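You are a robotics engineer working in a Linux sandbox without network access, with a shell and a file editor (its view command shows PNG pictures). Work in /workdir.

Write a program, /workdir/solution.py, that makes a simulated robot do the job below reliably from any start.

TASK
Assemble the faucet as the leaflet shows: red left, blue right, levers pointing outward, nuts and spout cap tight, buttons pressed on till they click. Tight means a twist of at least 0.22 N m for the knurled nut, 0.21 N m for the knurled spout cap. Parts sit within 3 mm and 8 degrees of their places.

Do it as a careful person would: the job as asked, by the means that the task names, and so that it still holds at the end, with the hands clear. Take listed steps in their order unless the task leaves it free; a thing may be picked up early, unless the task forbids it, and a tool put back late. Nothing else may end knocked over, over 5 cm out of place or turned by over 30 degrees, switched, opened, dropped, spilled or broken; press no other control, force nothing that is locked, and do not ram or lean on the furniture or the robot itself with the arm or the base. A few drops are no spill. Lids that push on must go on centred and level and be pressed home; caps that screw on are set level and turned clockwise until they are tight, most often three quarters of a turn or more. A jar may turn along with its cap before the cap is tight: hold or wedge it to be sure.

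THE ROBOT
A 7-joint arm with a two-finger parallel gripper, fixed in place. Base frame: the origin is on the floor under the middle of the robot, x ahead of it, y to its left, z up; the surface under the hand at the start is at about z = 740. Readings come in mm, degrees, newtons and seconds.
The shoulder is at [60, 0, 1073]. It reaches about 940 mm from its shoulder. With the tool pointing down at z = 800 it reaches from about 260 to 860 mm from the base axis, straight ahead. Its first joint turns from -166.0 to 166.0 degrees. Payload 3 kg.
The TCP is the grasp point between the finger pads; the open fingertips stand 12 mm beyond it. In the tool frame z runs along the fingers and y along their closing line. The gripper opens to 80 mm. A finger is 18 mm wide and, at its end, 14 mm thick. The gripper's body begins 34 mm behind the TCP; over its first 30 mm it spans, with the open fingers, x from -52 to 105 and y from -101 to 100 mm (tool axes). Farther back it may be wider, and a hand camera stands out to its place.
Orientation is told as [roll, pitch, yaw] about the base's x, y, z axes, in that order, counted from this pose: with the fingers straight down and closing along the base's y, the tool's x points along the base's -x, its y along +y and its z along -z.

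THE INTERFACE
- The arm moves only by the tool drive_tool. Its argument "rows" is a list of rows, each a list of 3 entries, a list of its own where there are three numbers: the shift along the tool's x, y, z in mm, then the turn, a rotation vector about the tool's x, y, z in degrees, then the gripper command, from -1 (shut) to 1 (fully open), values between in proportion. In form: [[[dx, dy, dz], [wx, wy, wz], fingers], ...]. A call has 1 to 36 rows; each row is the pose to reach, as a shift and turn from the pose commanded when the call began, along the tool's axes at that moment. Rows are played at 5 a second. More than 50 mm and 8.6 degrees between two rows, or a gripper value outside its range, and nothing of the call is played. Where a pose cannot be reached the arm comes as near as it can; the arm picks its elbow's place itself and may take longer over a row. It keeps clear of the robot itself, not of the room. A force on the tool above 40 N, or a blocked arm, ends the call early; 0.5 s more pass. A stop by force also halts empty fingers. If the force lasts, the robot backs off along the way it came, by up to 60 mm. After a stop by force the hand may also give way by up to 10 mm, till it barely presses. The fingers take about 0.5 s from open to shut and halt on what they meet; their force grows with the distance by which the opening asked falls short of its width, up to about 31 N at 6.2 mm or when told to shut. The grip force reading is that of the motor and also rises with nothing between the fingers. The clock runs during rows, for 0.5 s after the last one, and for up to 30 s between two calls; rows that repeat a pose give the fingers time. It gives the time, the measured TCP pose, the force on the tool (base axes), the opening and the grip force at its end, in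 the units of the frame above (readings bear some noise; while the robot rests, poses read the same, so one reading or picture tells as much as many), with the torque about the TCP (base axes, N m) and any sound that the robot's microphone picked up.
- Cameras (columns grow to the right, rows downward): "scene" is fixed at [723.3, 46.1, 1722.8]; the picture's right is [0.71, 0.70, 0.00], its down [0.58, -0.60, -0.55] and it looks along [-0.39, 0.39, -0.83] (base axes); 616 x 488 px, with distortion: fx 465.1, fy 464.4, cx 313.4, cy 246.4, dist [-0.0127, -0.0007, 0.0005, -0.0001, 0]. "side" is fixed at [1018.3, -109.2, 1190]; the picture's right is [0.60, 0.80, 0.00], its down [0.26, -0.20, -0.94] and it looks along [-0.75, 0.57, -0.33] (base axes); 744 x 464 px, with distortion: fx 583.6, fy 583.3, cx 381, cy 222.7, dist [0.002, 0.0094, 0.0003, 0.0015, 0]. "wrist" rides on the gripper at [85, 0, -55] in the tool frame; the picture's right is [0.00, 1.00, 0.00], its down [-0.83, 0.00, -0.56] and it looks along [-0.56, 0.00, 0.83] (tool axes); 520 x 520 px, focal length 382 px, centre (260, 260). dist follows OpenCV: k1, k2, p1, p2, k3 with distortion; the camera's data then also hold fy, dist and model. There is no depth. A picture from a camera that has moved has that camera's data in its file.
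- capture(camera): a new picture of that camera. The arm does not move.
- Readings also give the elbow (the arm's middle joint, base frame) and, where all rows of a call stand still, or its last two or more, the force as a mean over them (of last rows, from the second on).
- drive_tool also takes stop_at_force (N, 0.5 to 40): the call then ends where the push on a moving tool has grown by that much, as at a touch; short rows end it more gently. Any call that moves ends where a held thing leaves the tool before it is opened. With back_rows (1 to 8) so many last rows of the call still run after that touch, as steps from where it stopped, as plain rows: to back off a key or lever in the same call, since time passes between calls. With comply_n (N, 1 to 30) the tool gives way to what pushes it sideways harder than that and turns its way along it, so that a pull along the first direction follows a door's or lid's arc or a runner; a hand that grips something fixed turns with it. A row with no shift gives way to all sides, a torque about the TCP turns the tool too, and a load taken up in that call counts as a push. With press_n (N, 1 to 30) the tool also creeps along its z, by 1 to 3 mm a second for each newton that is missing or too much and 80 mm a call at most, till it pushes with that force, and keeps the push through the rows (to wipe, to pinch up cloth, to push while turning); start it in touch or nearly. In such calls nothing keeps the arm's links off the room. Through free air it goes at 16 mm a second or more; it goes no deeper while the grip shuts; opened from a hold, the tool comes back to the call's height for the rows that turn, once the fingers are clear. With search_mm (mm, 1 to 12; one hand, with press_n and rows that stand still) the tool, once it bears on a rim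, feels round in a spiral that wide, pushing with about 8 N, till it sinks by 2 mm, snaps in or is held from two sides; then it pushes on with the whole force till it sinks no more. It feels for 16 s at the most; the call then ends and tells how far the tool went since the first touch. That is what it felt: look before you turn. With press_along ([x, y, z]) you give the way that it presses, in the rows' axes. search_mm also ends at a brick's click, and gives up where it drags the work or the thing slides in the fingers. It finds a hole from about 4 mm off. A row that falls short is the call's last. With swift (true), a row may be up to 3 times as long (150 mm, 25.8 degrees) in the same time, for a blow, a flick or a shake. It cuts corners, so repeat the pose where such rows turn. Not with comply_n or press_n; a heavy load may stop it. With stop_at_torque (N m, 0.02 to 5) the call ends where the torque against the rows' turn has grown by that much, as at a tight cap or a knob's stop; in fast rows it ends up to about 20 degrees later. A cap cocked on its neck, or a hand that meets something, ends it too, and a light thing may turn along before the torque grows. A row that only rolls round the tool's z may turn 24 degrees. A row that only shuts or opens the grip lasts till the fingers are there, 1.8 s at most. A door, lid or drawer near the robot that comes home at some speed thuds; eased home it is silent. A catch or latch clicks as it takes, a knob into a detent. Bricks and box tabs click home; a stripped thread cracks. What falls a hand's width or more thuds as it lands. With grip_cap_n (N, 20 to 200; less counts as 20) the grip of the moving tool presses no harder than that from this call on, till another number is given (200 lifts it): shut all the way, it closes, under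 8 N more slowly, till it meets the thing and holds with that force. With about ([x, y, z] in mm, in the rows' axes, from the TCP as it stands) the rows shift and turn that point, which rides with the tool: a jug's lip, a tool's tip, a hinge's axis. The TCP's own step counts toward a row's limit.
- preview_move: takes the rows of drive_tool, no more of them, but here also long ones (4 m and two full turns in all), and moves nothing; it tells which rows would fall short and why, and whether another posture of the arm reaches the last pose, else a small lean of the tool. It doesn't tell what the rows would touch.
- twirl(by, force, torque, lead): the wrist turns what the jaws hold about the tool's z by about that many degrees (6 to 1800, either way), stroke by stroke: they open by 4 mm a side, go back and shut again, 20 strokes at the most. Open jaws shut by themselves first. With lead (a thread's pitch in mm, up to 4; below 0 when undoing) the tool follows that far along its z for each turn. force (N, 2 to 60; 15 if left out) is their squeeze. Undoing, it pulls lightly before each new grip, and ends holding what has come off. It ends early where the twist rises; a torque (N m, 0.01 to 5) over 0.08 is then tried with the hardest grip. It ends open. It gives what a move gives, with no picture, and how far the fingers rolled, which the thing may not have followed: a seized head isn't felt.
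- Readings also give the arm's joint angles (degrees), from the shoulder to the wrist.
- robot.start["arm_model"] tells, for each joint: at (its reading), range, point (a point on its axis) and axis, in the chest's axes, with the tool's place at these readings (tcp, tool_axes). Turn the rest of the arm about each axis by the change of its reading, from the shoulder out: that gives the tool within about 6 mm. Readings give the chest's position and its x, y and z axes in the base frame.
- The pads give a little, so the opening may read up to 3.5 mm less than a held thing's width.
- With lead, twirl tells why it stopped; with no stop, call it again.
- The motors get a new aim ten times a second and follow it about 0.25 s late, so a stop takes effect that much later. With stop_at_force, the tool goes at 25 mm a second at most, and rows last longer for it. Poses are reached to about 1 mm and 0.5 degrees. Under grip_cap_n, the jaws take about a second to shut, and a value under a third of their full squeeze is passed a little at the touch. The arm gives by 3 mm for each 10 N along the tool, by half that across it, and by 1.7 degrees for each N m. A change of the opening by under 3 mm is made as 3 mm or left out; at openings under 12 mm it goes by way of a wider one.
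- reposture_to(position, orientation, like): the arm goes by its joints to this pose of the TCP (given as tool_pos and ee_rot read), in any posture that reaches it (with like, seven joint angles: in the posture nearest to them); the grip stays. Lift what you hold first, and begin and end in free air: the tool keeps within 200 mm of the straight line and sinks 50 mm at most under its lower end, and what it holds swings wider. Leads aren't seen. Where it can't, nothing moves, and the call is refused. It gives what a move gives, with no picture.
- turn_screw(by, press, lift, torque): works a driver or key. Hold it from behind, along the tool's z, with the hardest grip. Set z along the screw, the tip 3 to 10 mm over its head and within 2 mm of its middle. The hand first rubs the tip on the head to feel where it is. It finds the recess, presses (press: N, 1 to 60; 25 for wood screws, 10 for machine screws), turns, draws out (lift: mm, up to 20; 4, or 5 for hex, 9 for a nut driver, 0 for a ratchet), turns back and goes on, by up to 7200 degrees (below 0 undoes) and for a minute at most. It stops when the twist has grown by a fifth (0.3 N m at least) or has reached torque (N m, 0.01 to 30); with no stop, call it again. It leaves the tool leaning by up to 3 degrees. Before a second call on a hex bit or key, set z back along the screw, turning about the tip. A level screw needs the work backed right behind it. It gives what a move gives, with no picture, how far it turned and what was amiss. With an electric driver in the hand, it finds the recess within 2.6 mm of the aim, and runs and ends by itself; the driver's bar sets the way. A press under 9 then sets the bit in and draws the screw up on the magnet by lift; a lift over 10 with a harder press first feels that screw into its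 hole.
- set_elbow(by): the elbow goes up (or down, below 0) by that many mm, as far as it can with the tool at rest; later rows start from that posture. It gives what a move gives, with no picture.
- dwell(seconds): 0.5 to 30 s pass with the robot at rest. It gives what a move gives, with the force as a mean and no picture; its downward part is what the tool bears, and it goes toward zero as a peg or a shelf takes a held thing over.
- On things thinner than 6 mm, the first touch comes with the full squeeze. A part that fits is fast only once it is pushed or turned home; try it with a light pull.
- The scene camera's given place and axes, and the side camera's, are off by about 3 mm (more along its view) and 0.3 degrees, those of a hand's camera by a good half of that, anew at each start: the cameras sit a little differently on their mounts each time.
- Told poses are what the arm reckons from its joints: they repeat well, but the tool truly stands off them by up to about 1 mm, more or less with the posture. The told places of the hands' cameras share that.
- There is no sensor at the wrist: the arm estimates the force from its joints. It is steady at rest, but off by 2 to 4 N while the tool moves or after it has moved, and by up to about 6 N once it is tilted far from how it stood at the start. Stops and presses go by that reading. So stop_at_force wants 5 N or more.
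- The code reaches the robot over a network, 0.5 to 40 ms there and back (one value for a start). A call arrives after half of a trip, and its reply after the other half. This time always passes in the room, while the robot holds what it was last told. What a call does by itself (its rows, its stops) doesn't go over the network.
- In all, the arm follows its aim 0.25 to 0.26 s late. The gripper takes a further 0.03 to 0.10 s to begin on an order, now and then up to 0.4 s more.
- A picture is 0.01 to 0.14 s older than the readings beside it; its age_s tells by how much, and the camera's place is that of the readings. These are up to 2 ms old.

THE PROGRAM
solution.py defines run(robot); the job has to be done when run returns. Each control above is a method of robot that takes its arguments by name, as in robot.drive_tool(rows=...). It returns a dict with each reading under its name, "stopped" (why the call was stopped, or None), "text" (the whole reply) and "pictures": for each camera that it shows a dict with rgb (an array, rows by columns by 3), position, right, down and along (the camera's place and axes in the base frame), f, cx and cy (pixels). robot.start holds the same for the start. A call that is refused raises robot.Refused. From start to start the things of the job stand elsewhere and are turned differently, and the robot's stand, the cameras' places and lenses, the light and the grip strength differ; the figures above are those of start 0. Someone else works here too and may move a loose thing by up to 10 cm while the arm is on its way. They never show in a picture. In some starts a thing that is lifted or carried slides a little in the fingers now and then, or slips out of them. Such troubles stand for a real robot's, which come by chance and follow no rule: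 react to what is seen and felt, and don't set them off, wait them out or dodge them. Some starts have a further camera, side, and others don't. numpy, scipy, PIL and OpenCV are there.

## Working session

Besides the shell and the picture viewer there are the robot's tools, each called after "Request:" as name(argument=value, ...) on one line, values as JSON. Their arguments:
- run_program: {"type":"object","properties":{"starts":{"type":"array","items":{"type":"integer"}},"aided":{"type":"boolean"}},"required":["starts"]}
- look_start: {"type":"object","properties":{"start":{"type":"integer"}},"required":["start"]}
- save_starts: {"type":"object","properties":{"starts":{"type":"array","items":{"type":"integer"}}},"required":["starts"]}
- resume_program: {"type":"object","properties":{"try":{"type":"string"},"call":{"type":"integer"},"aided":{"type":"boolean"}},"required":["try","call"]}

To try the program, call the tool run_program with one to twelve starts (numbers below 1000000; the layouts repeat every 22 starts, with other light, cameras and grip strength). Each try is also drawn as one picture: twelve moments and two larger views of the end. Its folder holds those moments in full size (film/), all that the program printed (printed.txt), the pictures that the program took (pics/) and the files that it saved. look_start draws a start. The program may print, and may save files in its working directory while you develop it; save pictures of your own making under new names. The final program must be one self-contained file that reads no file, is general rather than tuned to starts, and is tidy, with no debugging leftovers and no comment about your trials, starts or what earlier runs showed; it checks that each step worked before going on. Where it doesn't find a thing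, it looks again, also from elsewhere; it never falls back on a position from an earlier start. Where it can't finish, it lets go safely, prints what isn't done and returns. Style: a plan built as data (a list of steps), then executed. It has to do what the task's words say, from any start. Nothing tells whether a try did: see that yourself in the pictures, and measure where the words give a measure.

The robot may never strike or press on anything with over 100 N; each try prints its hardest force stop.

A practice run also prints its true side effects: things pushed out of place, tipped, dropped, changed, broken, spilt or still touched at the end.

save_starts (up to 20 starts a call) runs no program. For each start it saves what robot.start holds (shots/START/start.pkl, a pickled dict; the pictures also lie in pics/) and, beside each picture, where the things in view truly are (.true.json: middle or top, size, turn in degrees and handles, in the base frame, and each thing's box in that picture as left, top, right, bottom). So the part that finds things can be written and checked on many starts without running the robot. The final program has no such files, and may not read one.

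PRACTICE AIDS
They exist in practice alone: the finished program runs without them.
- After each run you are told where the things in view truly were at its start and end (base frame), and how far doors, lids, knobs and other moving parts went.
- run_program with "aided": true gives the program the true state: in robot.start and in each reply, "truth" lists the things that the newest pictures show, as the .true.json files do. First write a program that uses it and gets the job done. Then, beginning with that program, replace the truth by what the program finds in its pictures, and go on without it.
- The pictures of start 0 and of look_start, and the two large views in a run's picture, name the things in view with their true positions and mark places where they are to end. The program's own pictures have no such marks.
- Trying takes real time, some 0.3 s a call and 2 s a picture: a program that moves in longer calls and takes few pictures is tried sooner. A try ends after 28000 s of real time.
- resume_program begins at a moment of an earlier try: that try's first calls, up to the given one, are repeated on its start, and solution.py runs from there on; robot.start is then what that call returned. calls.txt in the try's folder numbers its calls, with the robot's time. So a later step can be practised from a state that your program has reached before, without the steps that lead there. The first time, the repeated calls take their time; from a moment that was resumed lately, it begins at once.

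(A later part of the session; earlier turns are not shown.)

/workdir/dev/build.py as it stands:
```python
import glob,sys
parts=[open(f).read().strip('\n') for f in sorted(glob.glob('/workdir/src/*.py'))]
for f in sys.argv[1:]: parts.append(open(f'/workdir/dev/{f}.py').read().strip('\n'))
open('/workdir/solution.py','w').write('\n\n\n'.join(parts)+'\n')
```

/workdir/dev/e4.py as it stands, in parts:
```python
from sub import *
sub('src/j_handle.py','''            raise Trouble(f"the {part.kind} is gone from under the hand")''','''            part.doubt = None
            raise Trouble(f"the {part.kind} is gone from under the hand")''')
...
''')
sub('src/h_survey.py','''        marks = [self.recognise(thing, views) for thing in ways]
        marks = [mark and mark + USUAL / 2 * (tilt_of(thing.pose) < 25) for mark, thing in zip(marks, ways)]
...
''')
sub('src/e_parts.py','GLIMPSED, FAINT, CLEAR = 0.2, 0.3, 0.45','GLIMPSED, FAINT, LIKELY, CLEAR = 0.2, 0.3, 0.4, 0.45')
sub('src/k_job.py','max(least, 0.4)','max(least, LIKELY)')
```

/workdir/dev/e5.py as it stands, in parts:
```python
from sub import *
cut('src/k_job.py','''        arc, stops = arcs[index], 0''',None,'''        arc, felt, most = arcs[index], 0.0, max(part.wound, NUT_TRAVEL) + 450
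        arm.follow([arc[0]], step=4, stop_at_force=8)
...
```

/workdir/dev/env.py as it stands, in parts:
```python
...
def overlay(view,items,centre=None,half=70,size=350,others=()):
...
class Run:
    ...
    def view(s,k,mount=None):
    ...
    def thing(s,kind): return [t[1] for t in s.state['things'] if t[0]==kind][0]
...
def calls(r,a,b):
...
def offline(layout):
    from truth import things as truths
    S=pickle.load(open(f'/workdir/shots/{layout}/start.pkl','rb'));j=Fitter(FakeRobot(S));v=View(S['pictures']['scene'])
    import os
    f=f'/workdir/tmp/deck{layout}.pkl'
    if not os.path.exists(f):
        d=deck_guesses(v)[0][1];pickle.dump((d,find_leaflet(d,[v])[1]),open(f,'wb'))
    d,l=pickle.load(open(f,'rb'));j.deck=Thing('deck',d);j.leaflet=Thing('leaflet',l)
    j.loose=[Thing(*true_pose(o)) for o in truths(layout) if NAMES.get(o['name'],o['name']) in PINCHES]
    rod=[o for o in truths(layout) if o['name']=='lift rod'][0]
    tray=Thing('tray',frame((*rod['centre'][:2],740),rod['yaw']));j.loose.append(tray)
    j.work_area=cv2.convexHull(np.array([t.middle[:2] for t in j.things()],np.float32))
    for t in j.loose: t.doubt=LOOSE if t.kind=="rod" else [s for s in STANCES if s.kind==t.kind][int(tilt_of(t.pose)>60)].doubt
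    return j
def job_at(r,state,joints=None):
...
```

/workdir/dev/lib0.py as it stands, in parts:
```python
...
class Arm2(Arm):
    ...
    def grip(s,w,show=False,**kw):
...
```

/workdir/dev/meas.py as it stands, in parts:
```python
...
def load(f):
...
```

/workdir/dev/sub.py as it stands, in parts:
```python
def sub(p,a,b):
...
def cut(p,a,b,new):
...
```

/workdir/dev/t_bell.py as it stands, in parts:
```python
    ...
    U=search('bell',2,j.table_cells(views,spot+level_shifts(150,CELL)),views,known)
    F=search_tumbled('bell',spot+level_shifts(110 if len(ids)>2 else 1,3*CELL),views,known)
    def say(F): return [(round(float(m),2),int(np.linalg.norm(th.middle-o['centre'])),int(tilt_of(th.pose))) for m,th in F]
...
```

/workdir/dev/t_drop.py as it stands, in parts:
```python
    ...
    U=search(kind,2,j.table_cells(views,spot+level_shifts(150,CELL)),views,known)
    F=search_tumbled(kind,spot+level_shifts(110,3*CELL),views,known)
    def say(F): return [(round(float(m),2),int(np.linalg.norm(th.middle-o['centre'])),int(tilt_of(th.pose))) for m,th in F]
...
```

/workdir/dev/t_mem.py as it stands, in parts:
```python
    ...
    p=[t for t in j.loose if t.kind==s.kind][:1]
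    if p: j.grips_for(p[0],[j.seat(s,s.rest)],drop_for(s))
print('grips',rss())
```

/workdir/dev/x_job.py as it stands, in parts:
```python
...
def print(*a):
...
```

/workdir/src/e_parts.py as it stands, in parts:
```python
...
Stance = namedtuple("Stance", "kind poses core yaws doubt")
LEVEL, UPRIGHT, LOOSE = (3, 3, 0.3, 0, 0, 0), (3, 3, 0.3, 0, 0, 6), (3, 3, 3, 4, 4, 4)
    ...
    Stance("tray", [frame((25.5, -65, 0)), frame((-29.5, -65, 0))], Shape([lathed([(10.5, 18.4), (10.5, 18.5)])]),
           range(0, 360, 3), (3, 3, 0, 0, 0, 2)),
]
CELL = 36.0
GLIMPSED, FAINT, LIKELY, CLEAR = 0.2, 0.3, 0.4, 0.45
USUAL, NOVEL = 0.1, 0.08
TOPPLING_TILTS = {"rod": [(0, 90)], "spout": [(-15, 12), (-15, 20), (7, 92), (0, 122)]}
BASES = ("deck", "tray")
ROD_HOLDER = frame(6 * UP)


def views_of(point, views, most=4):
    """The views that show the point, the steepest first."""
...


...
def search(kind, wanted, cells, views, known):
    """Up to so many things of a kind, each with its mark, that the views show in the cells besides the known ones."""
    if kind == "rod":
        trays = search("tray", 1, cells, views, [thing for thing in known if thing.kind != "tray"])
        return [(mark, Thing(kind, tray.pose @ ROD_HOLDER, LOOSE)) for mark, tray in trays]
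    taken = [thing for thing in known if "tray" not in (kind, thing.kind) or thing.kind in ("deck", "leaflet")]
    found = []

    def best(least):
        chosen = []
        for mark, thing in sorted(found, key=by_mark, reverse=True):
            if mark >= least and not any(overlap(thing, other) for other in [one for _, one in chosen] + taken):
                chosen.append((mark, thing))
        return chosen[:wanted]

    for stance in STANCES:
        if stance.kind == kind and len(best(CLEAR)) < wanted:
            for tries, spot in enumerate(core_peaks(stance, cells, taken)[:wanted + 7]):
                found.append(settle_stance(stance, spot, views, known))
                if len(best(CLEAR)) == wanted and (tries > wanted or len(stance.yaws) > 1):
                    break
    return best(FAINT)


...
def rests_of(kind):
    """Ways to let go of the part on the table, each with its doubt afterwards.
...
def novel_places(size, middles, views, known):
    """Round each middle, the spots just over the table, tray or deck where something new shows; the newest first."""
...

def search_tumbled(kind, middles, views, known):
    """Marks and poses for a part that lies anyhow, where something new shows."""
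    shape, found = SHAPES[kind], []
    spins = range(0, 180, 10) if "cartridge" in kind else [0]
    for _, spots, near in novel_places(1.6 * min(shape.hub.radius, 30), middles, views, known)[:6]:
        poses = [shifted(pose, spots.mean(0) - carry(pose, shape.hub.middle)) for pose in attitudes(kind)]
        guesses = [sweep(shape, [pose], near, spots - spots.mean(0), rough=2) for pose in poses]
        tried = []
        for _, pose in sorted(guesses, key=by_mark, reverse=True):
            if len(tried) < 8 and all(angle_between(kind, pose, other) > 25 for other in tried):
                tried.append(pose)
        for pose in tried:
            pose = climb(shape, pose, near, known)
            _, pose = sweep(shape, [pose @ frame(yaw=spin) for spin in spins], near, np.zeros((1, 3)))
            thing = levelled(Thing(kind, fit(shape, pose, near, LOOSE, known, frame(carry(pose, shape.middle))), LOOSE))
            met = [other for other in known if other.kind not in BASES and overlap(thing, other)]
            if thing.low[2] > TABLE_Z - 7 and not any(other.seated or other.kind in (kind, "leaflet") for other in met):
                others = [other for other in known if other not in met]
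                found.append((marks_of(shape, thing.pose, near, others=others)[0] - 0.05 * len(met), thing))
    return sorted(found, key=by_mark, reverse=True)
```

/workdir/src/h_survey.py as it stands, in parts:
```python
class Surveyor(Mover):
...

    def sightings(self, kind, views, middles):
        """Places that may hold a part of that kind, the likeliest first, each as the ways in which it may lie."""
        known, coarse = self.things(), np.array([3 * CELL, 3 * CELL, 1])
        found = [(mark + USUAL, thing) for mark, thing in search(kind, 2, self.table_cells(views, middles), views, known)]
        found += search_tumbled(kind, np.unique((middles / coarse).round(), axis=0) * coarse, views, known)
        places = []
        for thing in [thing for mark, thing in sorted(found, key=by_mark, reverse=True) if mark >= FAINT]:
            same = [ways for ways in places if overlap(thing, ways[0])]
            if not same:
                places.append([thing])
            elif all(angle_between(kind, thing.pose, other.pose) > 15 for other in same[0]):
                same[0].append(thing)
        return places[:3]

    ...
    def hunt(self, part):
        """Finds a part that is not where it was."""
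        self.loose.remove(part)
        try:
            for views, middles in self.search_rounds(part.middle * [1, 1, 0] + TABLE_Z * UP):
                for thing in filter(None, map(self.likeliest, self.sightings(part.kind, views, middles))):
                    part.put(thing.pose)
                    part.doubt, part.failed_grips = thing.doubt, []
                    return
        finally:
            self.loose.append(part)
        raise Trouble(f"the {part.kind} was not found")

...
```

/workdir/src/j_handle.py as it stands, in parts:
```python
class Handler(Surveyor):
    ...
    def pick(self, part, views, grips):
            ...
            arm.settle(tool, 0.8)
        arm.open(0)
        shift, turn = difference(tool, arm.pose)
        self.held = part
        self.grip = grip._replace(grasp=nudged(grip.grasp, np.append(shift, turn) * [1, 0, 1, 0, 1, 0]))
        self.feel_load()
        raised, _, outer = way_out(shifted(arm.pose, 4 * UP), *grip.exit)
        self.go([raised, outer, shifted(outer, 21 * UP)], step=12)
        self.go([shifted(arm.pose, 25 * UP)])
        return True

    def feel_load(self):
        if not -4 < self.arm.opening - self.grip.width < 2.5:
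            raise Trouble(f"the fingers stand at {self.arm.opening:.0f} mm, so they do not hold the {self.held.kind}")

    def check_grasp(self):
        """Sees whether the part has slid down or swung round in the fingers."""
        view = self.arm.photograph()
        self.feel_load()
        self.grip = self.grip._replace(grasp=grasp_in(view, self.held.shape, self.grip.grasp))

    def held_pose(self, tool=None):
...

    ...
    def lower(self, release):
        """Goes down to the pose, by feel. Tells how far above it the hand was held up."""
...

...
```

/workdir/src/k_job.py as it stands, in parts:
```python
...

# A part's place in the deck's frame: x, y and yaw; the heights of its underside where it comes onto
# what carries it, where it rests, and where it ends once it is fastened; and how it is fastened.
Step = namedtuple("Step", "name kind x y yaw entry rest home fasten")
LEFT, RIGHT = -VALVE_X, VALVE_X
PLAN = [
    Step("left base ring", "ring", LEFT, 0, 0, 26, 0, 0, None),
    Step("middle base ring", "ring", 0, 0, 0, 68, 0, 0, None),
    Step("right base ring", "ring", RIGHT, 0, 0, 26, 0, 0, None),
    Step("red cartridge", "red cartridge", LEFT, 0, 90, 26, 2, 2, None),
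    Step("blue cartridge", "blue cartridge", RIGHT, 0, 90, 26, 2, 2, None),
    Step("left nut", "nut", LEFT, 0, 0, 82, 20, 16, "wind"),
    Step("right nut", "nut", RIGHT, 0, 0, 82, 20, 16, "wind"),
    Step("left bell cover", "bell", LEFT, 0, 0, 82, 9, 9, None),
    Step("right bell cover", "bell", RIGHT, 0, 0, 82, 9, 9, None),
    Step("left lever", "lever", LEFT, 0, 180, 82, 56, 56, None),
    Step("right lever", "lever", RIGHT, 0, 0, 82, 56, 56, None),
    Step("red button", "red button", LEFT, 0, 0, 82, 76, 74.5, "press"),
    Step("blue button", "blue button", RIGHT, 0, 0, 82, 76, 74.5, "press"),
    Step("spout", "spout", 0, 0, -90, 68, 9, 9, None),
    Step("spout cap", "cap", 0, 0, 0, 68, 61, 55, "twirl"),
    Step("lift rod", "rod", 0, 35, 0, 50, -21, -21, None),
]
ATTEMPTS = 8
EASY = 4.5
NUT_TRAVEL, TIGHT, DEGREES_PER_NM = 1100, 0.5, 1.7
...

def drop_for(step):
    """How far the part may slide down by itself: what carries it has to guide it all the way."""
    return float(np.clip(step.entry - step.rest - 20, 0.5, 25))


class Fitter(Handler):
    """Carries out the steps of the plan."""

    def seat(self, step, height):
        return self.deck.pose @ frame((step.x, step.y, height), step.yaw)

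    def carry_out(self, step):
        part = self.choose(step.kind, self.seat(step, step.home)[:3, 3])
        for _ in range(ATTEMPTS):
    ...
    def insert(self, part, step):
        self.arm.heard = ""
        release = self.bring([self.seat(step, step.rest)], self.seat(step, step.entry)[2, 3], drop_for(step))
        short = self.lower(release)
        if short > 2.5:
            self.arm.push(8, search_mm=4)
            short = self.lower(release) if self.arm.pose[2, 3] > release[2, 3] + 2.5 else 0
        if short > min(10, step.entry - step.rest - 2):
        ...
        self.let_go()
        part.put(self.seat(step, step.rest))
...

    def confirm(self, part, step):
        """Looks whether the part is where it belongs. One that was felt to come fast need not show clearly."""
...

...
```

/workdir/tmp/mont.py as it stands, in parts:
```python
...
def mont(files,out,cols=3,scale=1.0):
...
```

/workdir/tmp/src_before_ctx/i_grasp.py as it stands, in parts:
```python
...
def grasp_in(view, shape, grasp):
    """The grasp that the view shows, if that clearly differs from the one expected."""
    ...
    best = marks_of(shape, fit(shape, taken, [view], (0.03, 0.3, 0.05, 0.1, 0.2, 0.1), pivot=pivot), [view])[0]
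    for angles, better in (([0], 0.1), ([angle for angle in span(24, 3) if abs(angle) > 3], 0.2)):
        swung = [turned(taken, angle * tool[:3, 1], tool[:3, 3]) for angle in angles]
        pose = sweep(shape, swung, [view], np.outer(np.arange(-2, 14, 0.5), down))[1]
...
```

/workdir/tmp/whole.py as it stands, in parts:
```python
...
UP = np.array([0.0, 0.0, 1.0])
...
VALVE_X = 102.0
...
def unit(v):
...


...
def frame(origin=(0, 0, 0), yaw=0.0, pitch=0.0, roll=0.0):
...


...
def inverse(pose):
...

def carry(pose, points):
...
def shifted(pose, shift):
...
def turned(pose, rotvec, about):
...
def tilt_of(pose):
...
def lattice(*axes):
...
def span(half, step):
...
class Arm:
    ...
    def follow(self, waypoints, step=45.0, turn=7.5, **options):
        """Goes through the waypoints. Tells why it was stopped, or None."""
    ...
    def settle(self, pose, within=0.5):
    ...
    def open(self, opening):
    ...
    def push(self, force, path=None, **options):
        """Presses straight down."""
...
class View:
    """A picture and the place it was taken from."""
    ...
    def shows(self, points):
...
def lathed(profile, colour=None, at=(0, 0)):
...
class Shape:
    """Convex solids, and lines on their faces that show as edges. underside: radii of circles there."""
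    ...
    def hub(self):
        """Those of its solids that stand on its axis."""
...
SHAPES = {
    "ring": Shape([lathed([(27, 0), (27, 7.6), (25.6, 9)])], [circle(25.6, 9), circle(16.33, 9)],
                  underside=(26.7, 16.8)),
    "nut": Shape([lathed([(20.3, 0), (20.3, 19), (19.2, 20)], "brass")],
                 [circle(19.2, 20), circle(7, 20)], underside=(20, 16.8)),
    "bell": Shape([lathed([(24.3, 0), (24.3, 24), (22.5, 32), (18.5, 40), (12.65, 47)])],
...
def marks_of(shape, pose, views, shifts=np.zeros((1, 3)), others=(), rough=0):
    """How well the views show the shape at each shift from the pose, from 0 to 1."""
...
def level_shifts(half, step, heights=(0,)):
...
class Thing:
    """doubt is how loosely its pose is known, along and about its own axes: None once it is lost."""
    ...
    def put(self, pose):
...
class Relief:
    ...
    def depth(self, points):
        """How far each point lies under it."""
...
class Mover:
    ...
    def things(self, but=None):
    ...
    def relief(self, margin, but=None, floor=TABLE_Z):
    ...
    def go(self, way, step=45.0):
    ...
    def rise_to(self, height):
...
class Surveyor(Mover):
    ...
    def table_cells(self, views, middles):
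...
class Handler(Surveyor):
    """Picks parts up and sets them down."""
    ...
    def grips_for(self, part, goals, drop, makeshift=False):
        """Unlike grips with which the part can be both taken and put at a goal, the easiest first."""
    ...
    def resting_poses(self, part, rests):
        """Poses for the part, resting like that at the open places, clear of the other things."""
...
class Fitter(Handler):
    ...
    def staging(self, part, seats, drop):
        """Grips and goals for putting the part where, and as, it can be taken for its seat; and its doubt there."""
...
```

View /workdir/tmp/m.png

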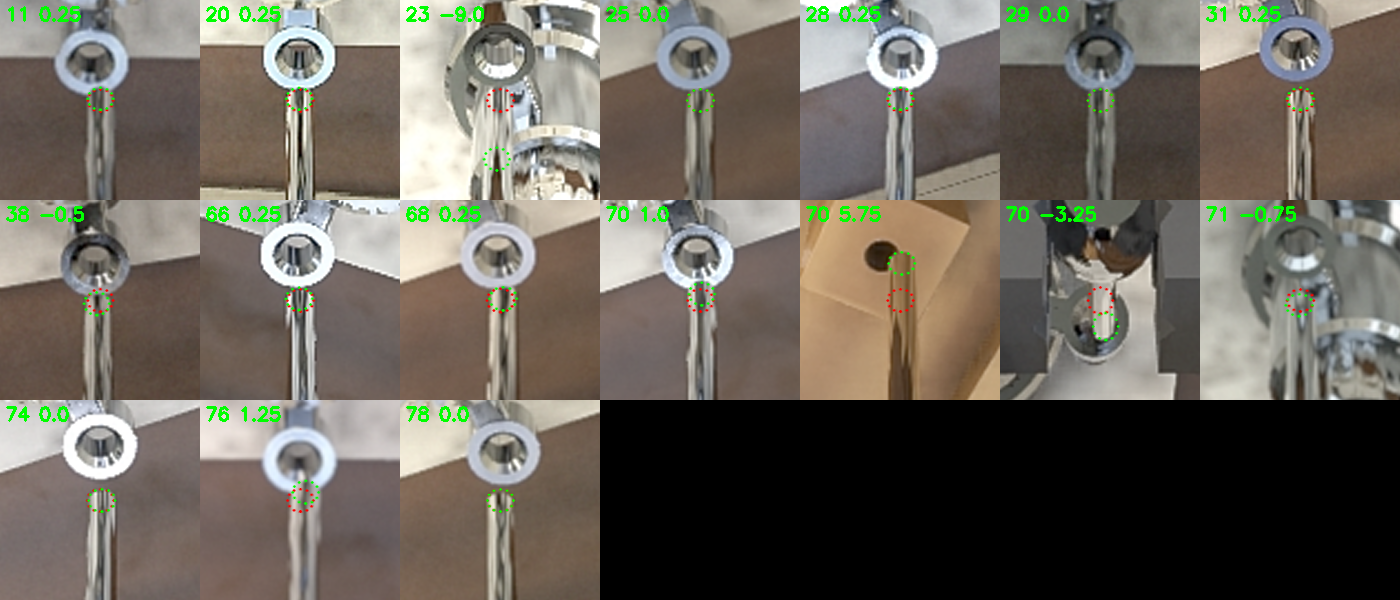

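```bash
cd /workdir/dev; cat > e7.py <<'EOF'
from sub import *
import re
# lying stance
sub('src/e_parts.py','''           range(0, 360, 3), (3, 3, 0, 0, 0, 2)),
''','''           range(0, 360, 3), (3, 3, 0, 0, 0, 2)),
    Stance("rod", [frame((-78.4, 0, 2.5), pitch=86.5)], Shape([lathed([(5, 2), (8.5, 7), (5, 12)])]),
           range(0, 360, 3), (0.3, 3, 3, 4, 0.3, 0)),
''')
sub('src/e_parts.py','''    if kind == "rod":
        trays = search("tray", 1, cells, views, [thing for thing in known if thing.kind != "tray"])
        return [(mark, Thing(kind, tray.pose @ ROD_HOLDER, LOOSE)) for mark, tray in trays]
''','')
sub('src/e_parts.py','''    found = []

    def best(least):''','''    found = []
    if kind == "rod":
        trays = search("tray", 1, cells, views, [thing for thing in known if thing.kind != "tray"])
        found = [(mark, Thing(kind, tray.pose @ frame(6 * UP), (2, 2, 0.5, 1.5, 1.5, 0))) for mark, tray in trays]

    def best(least):''')
sub('src/e_parts.py','\nROD_HOLDER = frame(6 * UP)','')
sub('src/e_parts.py','''    taken = [thing for thing in known if "tray" not in (kind, thing.kind) or thing.kind in ("deck", "leaflet")]''',
'''    taken = [thing for thing in known if "tray" not in (kind, thing.kind) or thing.kind in ("deck", "leaflet")]''')
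sub('src/e_parts.py','"rod": [(0, 90)]','"rod": [(0, 65)]')
# tip
s=open('/workdir/src/i_grasp.py').read()
s=s.replace('''    for angles, better in (([0], 0.1), ([angle for angle in span(24, 3) if abs(angle) > 3], 0.2)):
''','''    swings = [([angle for angle in span(24, 3) if abs(angle) > 3], 0.2)] * (shape is not SHAPES["rod"])
    for angles, better in [([0], 0.1), *swings]:
''')
s+='''

def rod_tip_in(view, grasp):
    """The grasp of the rod, swung to where the view shows its shaft to end."""
    tool, end = view.tool, Shape([lathed([(2.5, 0), (2.5, 7)])])
    if abs(grasp[2, 2]) < 0.9:
        return grasp
    angles, aside = span(9, 0.25), np.outer(span(1, 0.25), tool[:3, 1])
    poses = [turned(tool @ inverse(grasp), angle * tool[:3, 1], tool[:3, 3]) for angle in angles]
    marks = np.array([marks_of(end, pose, [view], aside) - marks_of(end, pose @ frame(-9 * UP), [view], aside)
                      for pose in poses]).max(1)
    clear = marks.max() > max(CLEAR, marks[angles == 0][0] + 0.05)
    return inverse(poses[marks.argmax()]) @ tool if clear else grasp
'''
open('/workdir/src/i_grasp.py','w').write(s)
sub('src/j_handle.py','''        self.go([shifted(arm.pose, 25 * UP)])
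        return True
''','''        self.go([shifted(arm.pose, 25 * UP)])
        if part.kind == "rod":
            self.go([shifted(arm.pose, 30 * UP)])
            self.check_grasp()
        return True
''')
sub('src/j_handle.py','''        self.grip = self.grip._replace(grasp=grasp_in(view, self.held.shape, self.grip.grasp))
''','''        grasp = grasp_in(view, self.held.shape, self.grip.grasp)
        self.grip = self.grip._replace(grasp=rod_tip_in(view, grasp) if self.held.kind == "rod" else grasp)
''')
# plan
cut('src/k_job.py','# A part\'s place in the deck','ATTEMPTS = 8','''# A part's place in the deck's frame: x, y and yaw; the heights of its underside where it comes onto
# what carries it, where it rests, and where it ends once it is fastened; how far it is guided well
# enough to slide down by itself; and how it is fastened.
Step = namedtuple("Step", "name kind x y yaw entry rest home drop fasten")
LEFT, RIGHT = -VALVE_X, VALVE_X
PLAN = [
    Step("left base ring", "ring", LEFT, 0, 0, 26, 0, 0, 6, None),
    Step("middle base ring", "ring", 0, 0, 0, 68, 0, 0, 25, None),
    Step("right base ring", "ring", RIGHT, 0, 0, 26, 0, 0, 6, None),
    Step("red cartridge", "red cartridge", LEFT, 0, 90, 26, 2, 2, 4, None),
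    Step("blue cartridge", "blue cartridge", RIGHT, 0, 90, 26, 2, 2, 4, None),
    Step("left nut", "nut", LEFT, 0, 0, 82, 20, 16, 25, "wind"),
    Step("right nut", "nut", RIGHT, 0, 0, 82, 20, 16, 25, "wind"),
    Step("left bell cover", "bell", LEFT, 0, 0, 82, 9, 9, 25, None),
    Step("right bell cover", "bell", RIGHT, 0, 0, 82, 9, 9, 25, None),
    Step("left lever", "lever", LEFT, 0, 180, 82, 56, 56, 6, None),
    Step("right lever", "lever", RIGHT, 0, 0, 82, 56, 56, 6, None),
    Step("red button", "red button", LEFT, 0, 0, 82, 76, 74.5, 0.5, "press"),
    Step("blue button", "blue button", RIGHT, 0, 0, 82, 76, 74.5, 0.5, "press"),
    Step("spout", "spout", 0, 0, -90, 68, 9, 9, 25, None),
    Step("spout cap", "cap", 0, 0, 0, 68, 61, 55, 0.5, "twirl"),
    Step("lift rod", "rod", 0, 35, 0, 50, -21, -21, 17, None),
]
''')
cut('src/k_job.py','def drop_for(step):','class Fitter','')
s=open('/workdir/src/k_job.py').read().replace('drop_for(step)','step.drop');open('/workdir/src/k_job.py','w').write(s)
sub('src/k_job.py','''        if short > 2.5:
            self.arm.push(8, search_mm=4)
''','''        if short > 2.5 and part.kind == "rod":
            short = self.probe(release, self.seat(step, step.entry)[2, 3] - self.held_pose(release)[2, 3])
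        elif short > 2.5:
            self.arm.push(8, search_mm=4)
''')
sub('src/k_job.py','''    def confirm(self, part, step):''','''    def probe(self, release, depth):
        """Tries spots round the hole one by one, since dragging its tip would swing the rod in the fingers."""
        heading = unit(np.cross(release[:3, 1], UP))
        for ahead, aside in ((-3, 0), (3, 0), (0, -2.5), (0, 2.5), (-6, 0), (6, 0), (-9, 0), (9, 0)):
            aim = shifted(release, ahead * heading + aside * release[:3, 1])
            self.rise_to(release[2, 3] + depth + 6)
            self.arm.settle(shifted(aim, (depth + 6) * UP))
            short = self.lower(aim)
            if short <= 2.5:
                self.arm.follow([release], step=2, stop_at_force=7)
                break
        return short

    def confirm(self, part, step):''')
EOF
python3 e7.py; sed -i 's/drop_for(s)/s.drop/; s/drop_for(step)/step.drop/' t_*.py x_*.py; sed -i 's/t.doubt=LOOSE if t.kind=="rod"/t.doubt=(2,2,0.5,1.5,1.5,0) if t.kind=="rod"/' env.py
cat > t_rod.py <<'EOF'
from env import *
P=pickle.load(open('/workdir/tmp/rod70.pkl','rb'))
class R: L=P
j=job_at(R,P['state'])
V={i:(View(dict(p,rgb=cv2.imdecode(p['rgb'],1)),tool,P['state']['mount'],op),o) for i,p,tool,op,o in P['views']}
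part=[t for t in j.loose if t.kind=='rod'][0];j.loose.remove(part)
for ids in ((893,897,901),(976,980,984),(1024,1028,1032),(1102,1106,1110)):
    views=[V[i][0] for i in ids];o=V[ids[0]][1];spot=np.array([*o['centre'][:2],740.])+[20,-10,0];t=time.time()
    known=j.things()
    U=search('rod',2,j.table_cells(views,spot+level_shifts(150,CELL)),views,known)
    F=search_tumbled('rod',spot+level_shifts(110,3*CELL),views,known)
    def say(F): return [(round(float(m),2),int(np.linalg.norm(th.middle-o['centre'])),int(tilt_of(th.pose))) for m,th in F]
    print(ids,o['tilt'],'U',say(U),'T',say(F[:5]),round(time.time()-t),flush=True)
EOF
OMP_NUM_THREADS=1 python3 t_rod.py; cat t_feas2.py
```

```text
(893, 897, 901) 86 U [(0.72, 1, 86), (0.33, 158, 86)] T [(0.68, 1, 86), (0.68, 1, 89), (0.68, 1, 88), (0.67, 1, 88), (0.43, 27, 128)] 14
(976, 980, 984) 86 U [(0.68, 1, 86), (0.37, 198, 86)] T [(0.67, 1, 85), (0.67, 1, 85), (0.22, 166, 87), (0.21, 179, 64), (0.11, 169, 137)] 23
(1024, 1028, 1032) 86 U [(0.69, 1, 86), (0.3, 183, 86)] T [(0.68, 1, 85), (0.68, 0, 81), (0.67, 0, 81), (0.42, 6, 78), (0.35, 46, 171)] 15
(1102, 1106, 1110) 21 U [(0.38, 128, 86), (0.32, 206, 86)] T [(0.36, 58, 108), (0.31, 25, 45), (0.27, 45, 59), (0.24, 23, 150), (0.22, 70, 167)] 16
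exec(open('/workdir/dev/env.py').read())
import warnings;warnings.simplefilter('ignore')
ims=[]
for L in map(int,sys.argv[1:]):
    j=offline(L)
    for step in PLAN:
        seat,drop=j.seat(step,step.rest),float(np.clip(step.entry-step.rest-20,0.5,25))
        parts=[p for p in j.loose if p.kind==step.kind and not p.seated]
        if not parts:
            p=Thing(step.kind,j.seat(step,step.home));p.seated=True;j.loose.append(p);continue
        p=min(parts,key=lambda p:np.linalg.norm(p.middle-seat[:3,3]))
        T=np.array([x.tool for gs in grips_on(p) for x in gs]);op=HOLDS[p.kind].width+SLACK
        if not len(T): print(L,step.name,'none')
        elif j.effort(T,op,p)[0].min()>3:
            st=j.arm.strain(T);li=j.rise(T,op,3,p);k=np.argmin(np.maximum(li,0)+30*np.maximum(st-0.8,0))
            q=inverse(j.deck.pose)@p.pose;a=tool_angles(inverse(j.deck.pose)@T[k])
            print(L,step.name,q[:2,3].round(),angles(q)[0].round(),'best',a[:2].round(),'strain',st[k].round(2),'lift',li[k].round(1),'| min strain',st.min().round(2),'min lift',li.min().round(1))
            g=lattice(np.arange(200,-200,-1.5),np.arange(-200,200,1.5));P=carry(j.deck.pose,np.column_stack([g[:,1]+q[0,3],g[:,0]+q[1,3],0*g[:,0]]));P[:,2]=740
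            h=Relief(j.things(),0).depth(P).reshape(267,267);im=cv2.applyColorMap(np.clip(np.sqrt(h)*16,0,255).astype(np.uint8),cv2.COLORMAP_VIRIDIS)
            S=np.vstack([riding(T[k][None],box_skin(finger_boxes(op),5))[0],riding(T[k][None],BODY_SKIN)[0]]);d=Relief(j.things(p),3).depth(S)
            for s,dd in zip(carry(inverse(j.deck.pose),S)-q[:3,3],d):
                u,v=int(133+s[0]/1.5),int(133-s[1]/1.5)
                if 0<=u<267 and 0<=v<267 and (dd>-2 or (im[v,u]!=(0,0,255)).any()): im[v,u]=(0,0,255) if dd>-2 else (200,200,200)
            cv2.putText(im,f'{L} {step.name}',(2,12),0,0.4,(255,255,255));ims.append(im)
        p.put(j.seat(step,step.home));p.seated=True
if ims: mont(ims,'tmp/a.png',6)
```

```bash
cd /workdir/dev; cat > e8.py <<'EOF'
from sub import *
sub('src/e_parts.py','''def search_tumbled(kind, middles, views, known):
    """Marks and poses for a part that lies anyhow, where something new shows."""
    shape, found = SHAPES[kind], []
    spins = range(0, 180, 10) if "cartridge" in kind else [0]
    for _, spots, near in novel_places(1.6 * min(shape.hub.radius, 30), middles, views, known)[:6]:
''','''def search_tumbled(kind, last_place, middles, views, known):
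    """Marks and poses for a part that lies anyhow, near its last place or where something new shows."""
    shape, found = SHAPES[kind], []
    spins = range(0, 180, 10) if "cartridge" in kind else [0]
    places = novel_places(1.6 * min(shape.hub.radius, 30), middles, views, known)[:6]
    places.append((0, last_place + lattice(span(21, 3), span(21, 3), span(8, 4)), views_of(last_place, views, 3)))
    for _, spots, near in places:
''')
sub('src/h_survey.py','''    def sightings(self, kind, views, middles):
        """Places that may hold a part of that kind, the likeliest first, each as the ways in which it may lie."""
        known, coarse = self.things(), np.array([3 * CELL, 3 * CELL, 1])
        found = [(mark + USUAL, thing) for mark, thing in search(kind, 2, self.table_cells(views, middles), views, known)]
        found += search_tumbled(kind, np.unique((middles / coarse).round(), axis=0) * coarse, views, known)
''','''    def sightings(self, part, views, middles):
        """Places that may hold the part, the likeliest first, each as the ways in which it may lie."""
        kind, known, coarse = part.kind, self.things(), np.array([3 * CELL, 3 * CELL, 1])
        cells, blocks = self.table_cells(views, middles), np.unique((middles / coarse).round(), axis=0) * coarse
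        found = [(mark + USUAL, thing) for mark, thing in search(kind, 2, cells, views, known)]
        found += search_tumbled(kind, part.middle, blocks, views, known)
''')
sub('src/h_survey.py','self.sightings(part.kind, views, middles)','self.sightings(part, views, middles)')
EOF
python3 e8.py; sed -i "s/search_tumbled('rod',spot/search_tumbled('rod',carry(j.deck.pose,[0,35,23]),spot/" t_rod.py; sed -i "s/search_tumbled('bell',spot/search_tumbled('bell',spot+90*UP,spot/" t_bell.py; sed -i "s/search_tumbled(kind,spot/search_tumbled(kind,spot+120*UP,spot/" t_drop.py; OMP_NUM_THREADS=1 python3 t_rod.py &
cat > t_lie.py <<'EOF'
from env import *
rng=np.random.default_rng(1)
for L in map(int,sys.argv[1:]):
    j=offline(L);j.loose=[t for t in j.loose if t.kind=='tray']
    for s in PLAN[:-1]:
        t=Thing(s.kind,j.seat(s,s.home));t.seated=True;j.loose.append(t)
    s=PLAN[-1];seats=[j.seat(s,s.rest)];rests,doubt=rests_of('rod')[0];t0=time.time()
    part=Thing('rod',frame([0,0,0]),doubt);j.loose.append(part)
    G=j.resting_poses(part,rests);out=[]
    for g in G:
        gs=j.grips_for(Thing('rod',g),seats,s.drop);out.append(round(gs[0].cost,1) if gs else None)
    res=[]
    for _ in range(4):
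        while True:
            pose=j.deck.pose@frame((rng.uniform(-300,450),rng.uniform(-230,130),-72),rng.uniform(0,360))@rests[0]
            if j.relief(4,part,0).depth(carry(pose,np.linspace([0,0,0],[0,0,88],20))).max()<0: break
        part.put(pose);gs=j.grips_for(part,seats,s.drop);m,goals,d=j.staging(part,seats,s.drop)
        res.append((round(gs[0].cost,1) if gs else None,round(m[0].cost,1) if m else None,len(goals)))
    print(L,str(out).replace('np.float64',''),str(res).replace('np.float64',''),round(time.time()-t0),flush=True)
EOF
OMP_NUM_THREADS=1 python3 t_lie.py 0 4 7 12 16; wait
```

```text
(893, 897, 901) 86 U [(0.72, 1, 86), (0.33, 158, 86)] T [(0.68, 1, 86), (0.68, 1, 89), (0.68, 1, 88), (0.67, 1, 88), (0.43, 27, 128)] 15
(976, 980, 984) 86 U [(0.68, 1, 86), (0.37, 198, 86)] T [(0.67, 1, 85), (0.67, 1, 85), (0.22, 166, 87), (0.21, 179, 64), (0.11, 169, 137)] 21
0 [(2.2), (1.9), (1.8), (1.8), (1.8), (3.1), (4.8), (5.0), (2.7), (1.7), (1.9), (2.0), (1.8), (2.8), (4.8), (4.7)] [((2.2), (0.5), 12), (None, (0.7), 12), ((1.9), (0.7), 12), (None, (1.3), 12)] 45
(1024, 1028, 1032) 86 U [(0.69, 1, 86), (0.3, 183, 86)] T [(0.68, 1, 85), (0.68, 0, 81), (0.67, 0, 81), (0.42, 6, 78), (0.35, 46, 171)] 13
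(1102, 1106, 1110) 21 U [(0.38, 128, 86), (0.32, 206, 86)] T [(0.36, 58, 108), (0.34, 44, 154), (0.32, 1, 18), (0.31, 25, 45), (0.27, 45, 59)] 19
4 [(2.6), (1.7), (1.8), (1.7), (2.1), (7.3), (7.7), (2.9), (6.0), (4.4), (4.9), (1.9), (2.0), (6.6), (6.7), (4.9)] [((10.5), (0.6), 8), (None, (1.1), 8), (None, (0.9), 8), ((8.6), (1.3), 8)] 50
7 [(0.9), (1.0), (1.0), (0.9), (3.4), (3.8), (3.4), (0.8), (0.8), (1.0), (1.0), (0.9), (2.6), (4.0), (3.8), (1.0)] [((1.0), (0.5), 13), (None, (0.8), 13), ((4.9), (1.0), 13), (None, None, 0)] 31
12 [(2.3), (2.3), (2.5), (2.3), (2.5), (6.4), (7.8), (4.3), (2.8), (2.7), (2.3), (2.3), (2.9), (8.5), (8.1), (3.5)] [((9.8), (0.7), 8), (None, (2.1), 10), ((4.5), (0.8), 10), ((3.6), (0.7), 10)] 52
16 [(3.0), (3.7), (3.8), (4.5), (7.9), (7.5), (3.5), (3.0), (3.7), (3.8), (3.9), (3.1), (3.6), (6.2), (6.2), (3.8)] [(None, (1.0), 3), ((3.7), (1.1), 3), (None, (6.6), 3), ((3.8), (0.7), 1)] 58
```

```bash
cd /workdir; cat > dev/x_probe.py <<'EOF'
_bring = Handler.bring
def _off(self, goals, entry, drop):
    r = _bring(self, goals, entry, drop)
    if self.held.kind == 'rod' and entry > 850:
        r = shifted(r, 5 * unit(np.cross(r[:3, 1], UP))); self.arm.settle(shifted(r, (self.arm.pose[2, 3] - r[2, 3]) * UP))
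    return r
Handler.bring = _off
EOF
echo "025_start70 851 -" > tmp/resume.txt; python3 dev/build.py tail x_probe x_resume
```

```text
(no output)
```

Request:
resume_program(try="025_start70", call=851, aided=true)

```text
start 70: the program ran to its end; ended at 1548 s after 45 calls; force stops 0; side effects: none; picture: runs/026_start70/film.png
truly, at the start (base frame, mm): base ring middle [372.0, 377.0, 744.0], turned 79.0 degrees; base ring middle [164.0, 495.0, 744.0], turned -176.0 degrees; base ring middle [104.0, 629.0, 744.0], turned -11.0 degrees; red cartridge middle [571.0, 83.0, 780.0], turned 39.0 degrees; bell cover middle [392.0, 718.0, 763.0], turned 127.0 degrees; lever handle middle [524.0, 512.0, 749.0], turned -127.0 degrees; blue cartridge middle [595.0, 264.0, 780.0], turned -78.0 degrees; bell cover middle [262.0, 364.0, 763.0], turned -152.0 degrees; lever handle middle [487.0, 590.0, 749.0], turned -55.0 degrees; spout middle [827.0, 184.0, 765.0], turned 9.0 degrees; lift rod middle [643.0, 184.0, 790.0], turned -41.0 degrees; knurled nut middle [275.0, 471.0, 750.0], turned -113.0 degrees; red button middle [466.0, 287.0, 746.0], turned 47.0 degrees; knurled nut middle [295.0, 585.0, 750.0], turned 180.0 degrees; blue button middle [479.0, 122.0, 746.0], turned -154.0 degrees; knurled spout cap middle [550.0, 149.0, 750.0], turned 20.0 degrees
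truly, at the end (base frame, mm): base ring middle [412.0, 486.0, 816.0], turned -145.0 degrees; base ring middle [484.0, 414.0, 816.0], turned 48.0 degrees; base ring middle [557.0, 342.0, 816.0], turned -57.0 degrees; red cartridge middle [412.0, 486.0, 854.0], turned 134.0 degrees; bell cover middle [556.0, 342.0, 844.0], turned -118.0 degrees; lever handle middle [397.0, 502.0, 877.0], turned 134.0 degrees; blue cartridge middle [557.0, 342.0, 854.0], turned 134.0 degrees; bell cover middle [412.0, 485.0, 844.0], turned 152.0 degrees; lever handle middle [573.0, 326.0, 877.0], turned -45.0 degrees; spout middle [458.0, 388.0, 853.0], turned -46.0 degrees; lift rod middle [511.0, 439.0, 835.0], turned -97.0 degrees; knurled nut middle [412.0, 486.0, 838.0], turned 157.0 degrees; red button middle [412.0, 486.0, 893.0], turned -157.0 degrees; knurled nut middle [556.0, 342.0, 838.0], turned 23.0 degrees; blue button middle [557.0, 342.0, 893.0], turned 131.0 degrees; knurled spout cap middle [484.0, 414.0, 877.0], turned -47.0 degrees
[45] lift rod
real 38 cpu 3 calls 45 pics 7 MB 187
```

```bash
cd /workdir; echo "025_start70 889 lost" > tmp/resume.txt; python3 dev/build.py tail x_resume
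```

```text
(no output)
```

Request:
resume_program(try="025_start70", call=889, aided=true)

```text
start 70: the program ran to its end; ended at 2516 s after 610 calls; force stops 1, the hardest at 44 N; side effects: none; picture: runs/027_start70/film.png
truly, at the start (base frame, mm): base ring middle [372.0, 377.0, 744.0], turned 79.0 degrees; base ring middle [164.0, 495.0, 744.0], turned -176.0 degrees; base ring middle [104.0, 629.0, 744.0], turned -11.0 degrees; red cartridge middle [571.0, 83.0, 780.0], turned 39.0 degrees; bell cover middle [392.0, 718.0, 763.0], turned 127.0 degrees; lever handle middle [524.0, 512.0, 749.0], turned -127.0 degrees; blue cartridge middle [595.0, 264.0, 780.0], turned -78.0 degrees; bell cover middle [262.0, 364.0, 763.0], turned -152.0 degrees; lever handle middle [487.0, 590.0, 749.0], turned -55.0 degrees; spout middle [827.0, 184.0, 765.0], turned 9.0 degrees; lift rod middle [643.0, 184.0, 790.0], turned -41.0 degrees; knurled nut middle [275.0, 471.0, 750.0], turned -113.0 degrees; red button middle [466.0, 287.0, 746.0], turned 47.0 degrees; knurled nut middle [295.0, 585.0, 750.0], turned 180.0 degrees; blue button middle [479.0, 122.0, 746.0], turned -154.0 degrees; knurled spout cap middle [550.0, 149.0, 750.0], turned 20.0 degrees
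truly, at the end (base frame, mm): base ring middle [412.0, 486.0, 816.0], turned -145.0 degrees; base ring middle [484.0, 414.0, 816.0], turned 48.0 degrees; base ring middle [557.0, 342.0, 816.0], turned -57.0 degrees; bell cover middle [556.0, 342.0, 844.0], turned -118.0 degrees; lever handle middle [397.0, 502.0, 877.0], turned 134.0 degrees; bell cover middle [412.0, 485.0, 844.0], turned 152.0 degrees; lever handle middle [573.0, 326.0, 877.0], turned -45.0 degrees; spout middle [457.0, 388.0, 853.0], turned -47.0 degrees; lift rod middle [510.0, 438.0, 835.0], turned 122.0 degrees; red button middle [412.0, 486.0, 893.0], turned -157.0 degrees; blue button middle [557.0, 342.0, 893.0], turned 131.0 degrees; knurled spout cap middle [484.0, 414.0, 877.0], turned -48.0 degrees; leaflet middle [657.0, 665.0, 873.0], turned -47.0 degrees; parts board middle [700.0, 184.0, 763.0], turned -41.0 degrees
[35]   saw rod 0.13 [0. 0. 0.]
[43]   saw rod 0.0 [0. 0. 0.]
[96]   saw rod 0.0 [0. 0. 0.]
[105]   saw rod 0.04 [0. 0. 0.]
[105]   saw rod 0.0 [0. 0. 0.]
[105]   saw rod 0.0 [0. 0. 0.]
[150]   saw rod 0.07 [0. 0. 0.]
[159]   saw rod 0.07 [0. 0. 0.]
[169]   saw rod 0.0 [0. 0. 0.]
lift rod: the rod was not found
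[200]   saw rod 0.01 [0. 0. 0.]
[254]   saw rod 0.0 [0. 0. 0.]
[262]   saw rod 0.33 [0. 0. 0.]
[270]   saw rod 0.12 [0. 0. 0.]
[315]   saw rod 0.1 [0. 0. 0.]
[323]   saw rod 0.34 [ 7.6 -4.7 -0. ]
[331]   saw rod 0.04 [0. 0. 0.]
lift rod: the rod was not found
[361]   saw rod 0.0 [0. 0. 0.]
[415]   saw rod 0.0 [0. 0. 0.]
[424]   saw rod 0.04 [0. 0. 0.]
[433]   saw rod 0.15 [0. 0. 0.]
[478]   saw rod 0.07 [0. 0. 0.]
[487]   saw rod 0.0 [0. 0. 0.]
[496]   saw rod 0.01 [0. 0. 0.]
lift rod: the rod was not found
lift rod: the arm was stopped on its way: it fell short of its aim
[559]   saw rod 0.0 [0. 0. 0.]
[567]   hunted rod [-27.  23.  66.] tilt 17.0
[588]   in hand rod [ 0. -0. -0.] [0.  8.2 0. ]
[610] lift rod
real 888 cpu 404 calls 610 pics 141 MB 393
```

```bash
cd /workdir/dev; cat > q.py <<'EOF'
from env import *
r=Run('027_start70')
ims=[];out=[];last=None
for k in range(len(r.L['views'])):
    v=r.view(k);tr=[o for o in v.truth if o['name']=='lift rod']
    out.append((v.index,dict(v.picture,rgb=cv2.imencode('.png',v.rgb)[1]),v.tool,v.opening,tr[0] if tr else None))
    if not tr: continue
    c=np.array(tr[0]['centre']);s=(c.tolist(),tr[0]['tilt'])
    if s!=last: print(v.index,s)
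    last=s
    if v.index<60 or v.index>540:
        im=overlay(v,[],c,110,200);cv2.putText(im,f"{v.index} {tr[0]['tilt']}",(5,20),0,0.6,(0,255,0),2);ims.append(im)
pickle.dump(dict(views=out[:24],state=r.state,start=r.L['start']),open('/workdir/tmp/rod70b.pkl','wb'))
mont(ims[:24],'/workdir/tmp/m.png',8)
for k,(n,kw,e) in enumerate(r.calls):
    if e.get('stopped'): calls(r,k+1,k+1);print(e['stopped'])
calls(r,497,512)
EOF
OMP_NUM_THREADS=1 python3 q.py | cut -c1-250
```

```text
5 ([511.0, 437.0, 855.0], 12)
532 ([510.0, 437.0, 855.0], 16)
587 ([514.0, 435.0, 933.0], 8)
592 ([510.0, 438.0, 923.0], 1)
605 ([510.0, 438.0, 835.0], 0)
497 drive 2  2339.8 [521.8, 402.0, 958.7] [-0.1, -1.7, 75.0] F [-0.2, 0.5, 0.7] T [-0.19, 0.13, 0.16] 80.0 0.1  
498 preview_move 
499 drive 7  2341.7 [510.3, 441.6, 938.1] [0.1, 0.0, 89.9] F [0.0, 0.7, 0.5] T [-0.25, 0.01, 0.0] 80.0 0.1  
500 dwell 0 {'seconds': 0.5} 2342.8 [509.2, 441.4, 937.3] [0.1, 0.0, 89.9] F [-0.2, 0.6, 0.0] T [-0.13, 0.07, 0.19] 80.0 0.1  
501 capture 
502 preview_move 
503 drive 22  2348.0 [521.9, 437.2, 935.4] [-0.1, 7.9, -14.8] F [-0.4, 0.2, 0.1] T [-0.11, 0.03, 0.11] 80.0 0.0  
504 dwell 0 {'seconds': 0.5} 2349.0 [521.9, 437.3, 935.4] [0.0, 7.9, -14.8] F [-0.4, 0.2, 0.1] T [-0.1, 0.03, 0.12] 80.0 0.1  
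505 capture 
506 preview_move 
507 drive 22  2354.5 [506.1, 449.3, 936.2] [0.2, 8.1, 105.0] F [0.7, -0.4, 0.4] T [-0.11, 0.35, 0.06] 80.0 0.0  
508 drive 2  2355.4 [506.8, 449.5, 935.0] [0.2, 8.1, 104.8] F [0.7, 0.1, 0.4] T [-0.24, 0.26, 0.08] 80.0 0.0  
509 dwell 0 {'seconds': 0.5} 2356.4 [506.7, 449.5, 935.1] [0.2, 8.1, 104.8] F [0.8, 0.1, 0.5] T [-0.25, 0.26, 0.08] 80.0 0.1  
510 capture 
511 preview_move 
512 drive 9  2359.5 [517.0, 455.5, 1008.0] [-0.2, 34.4, 98.4] F [1.8, 0.0, -0.3] T [-0.17, 0.4, 0.13] 80.0 0.1  
```

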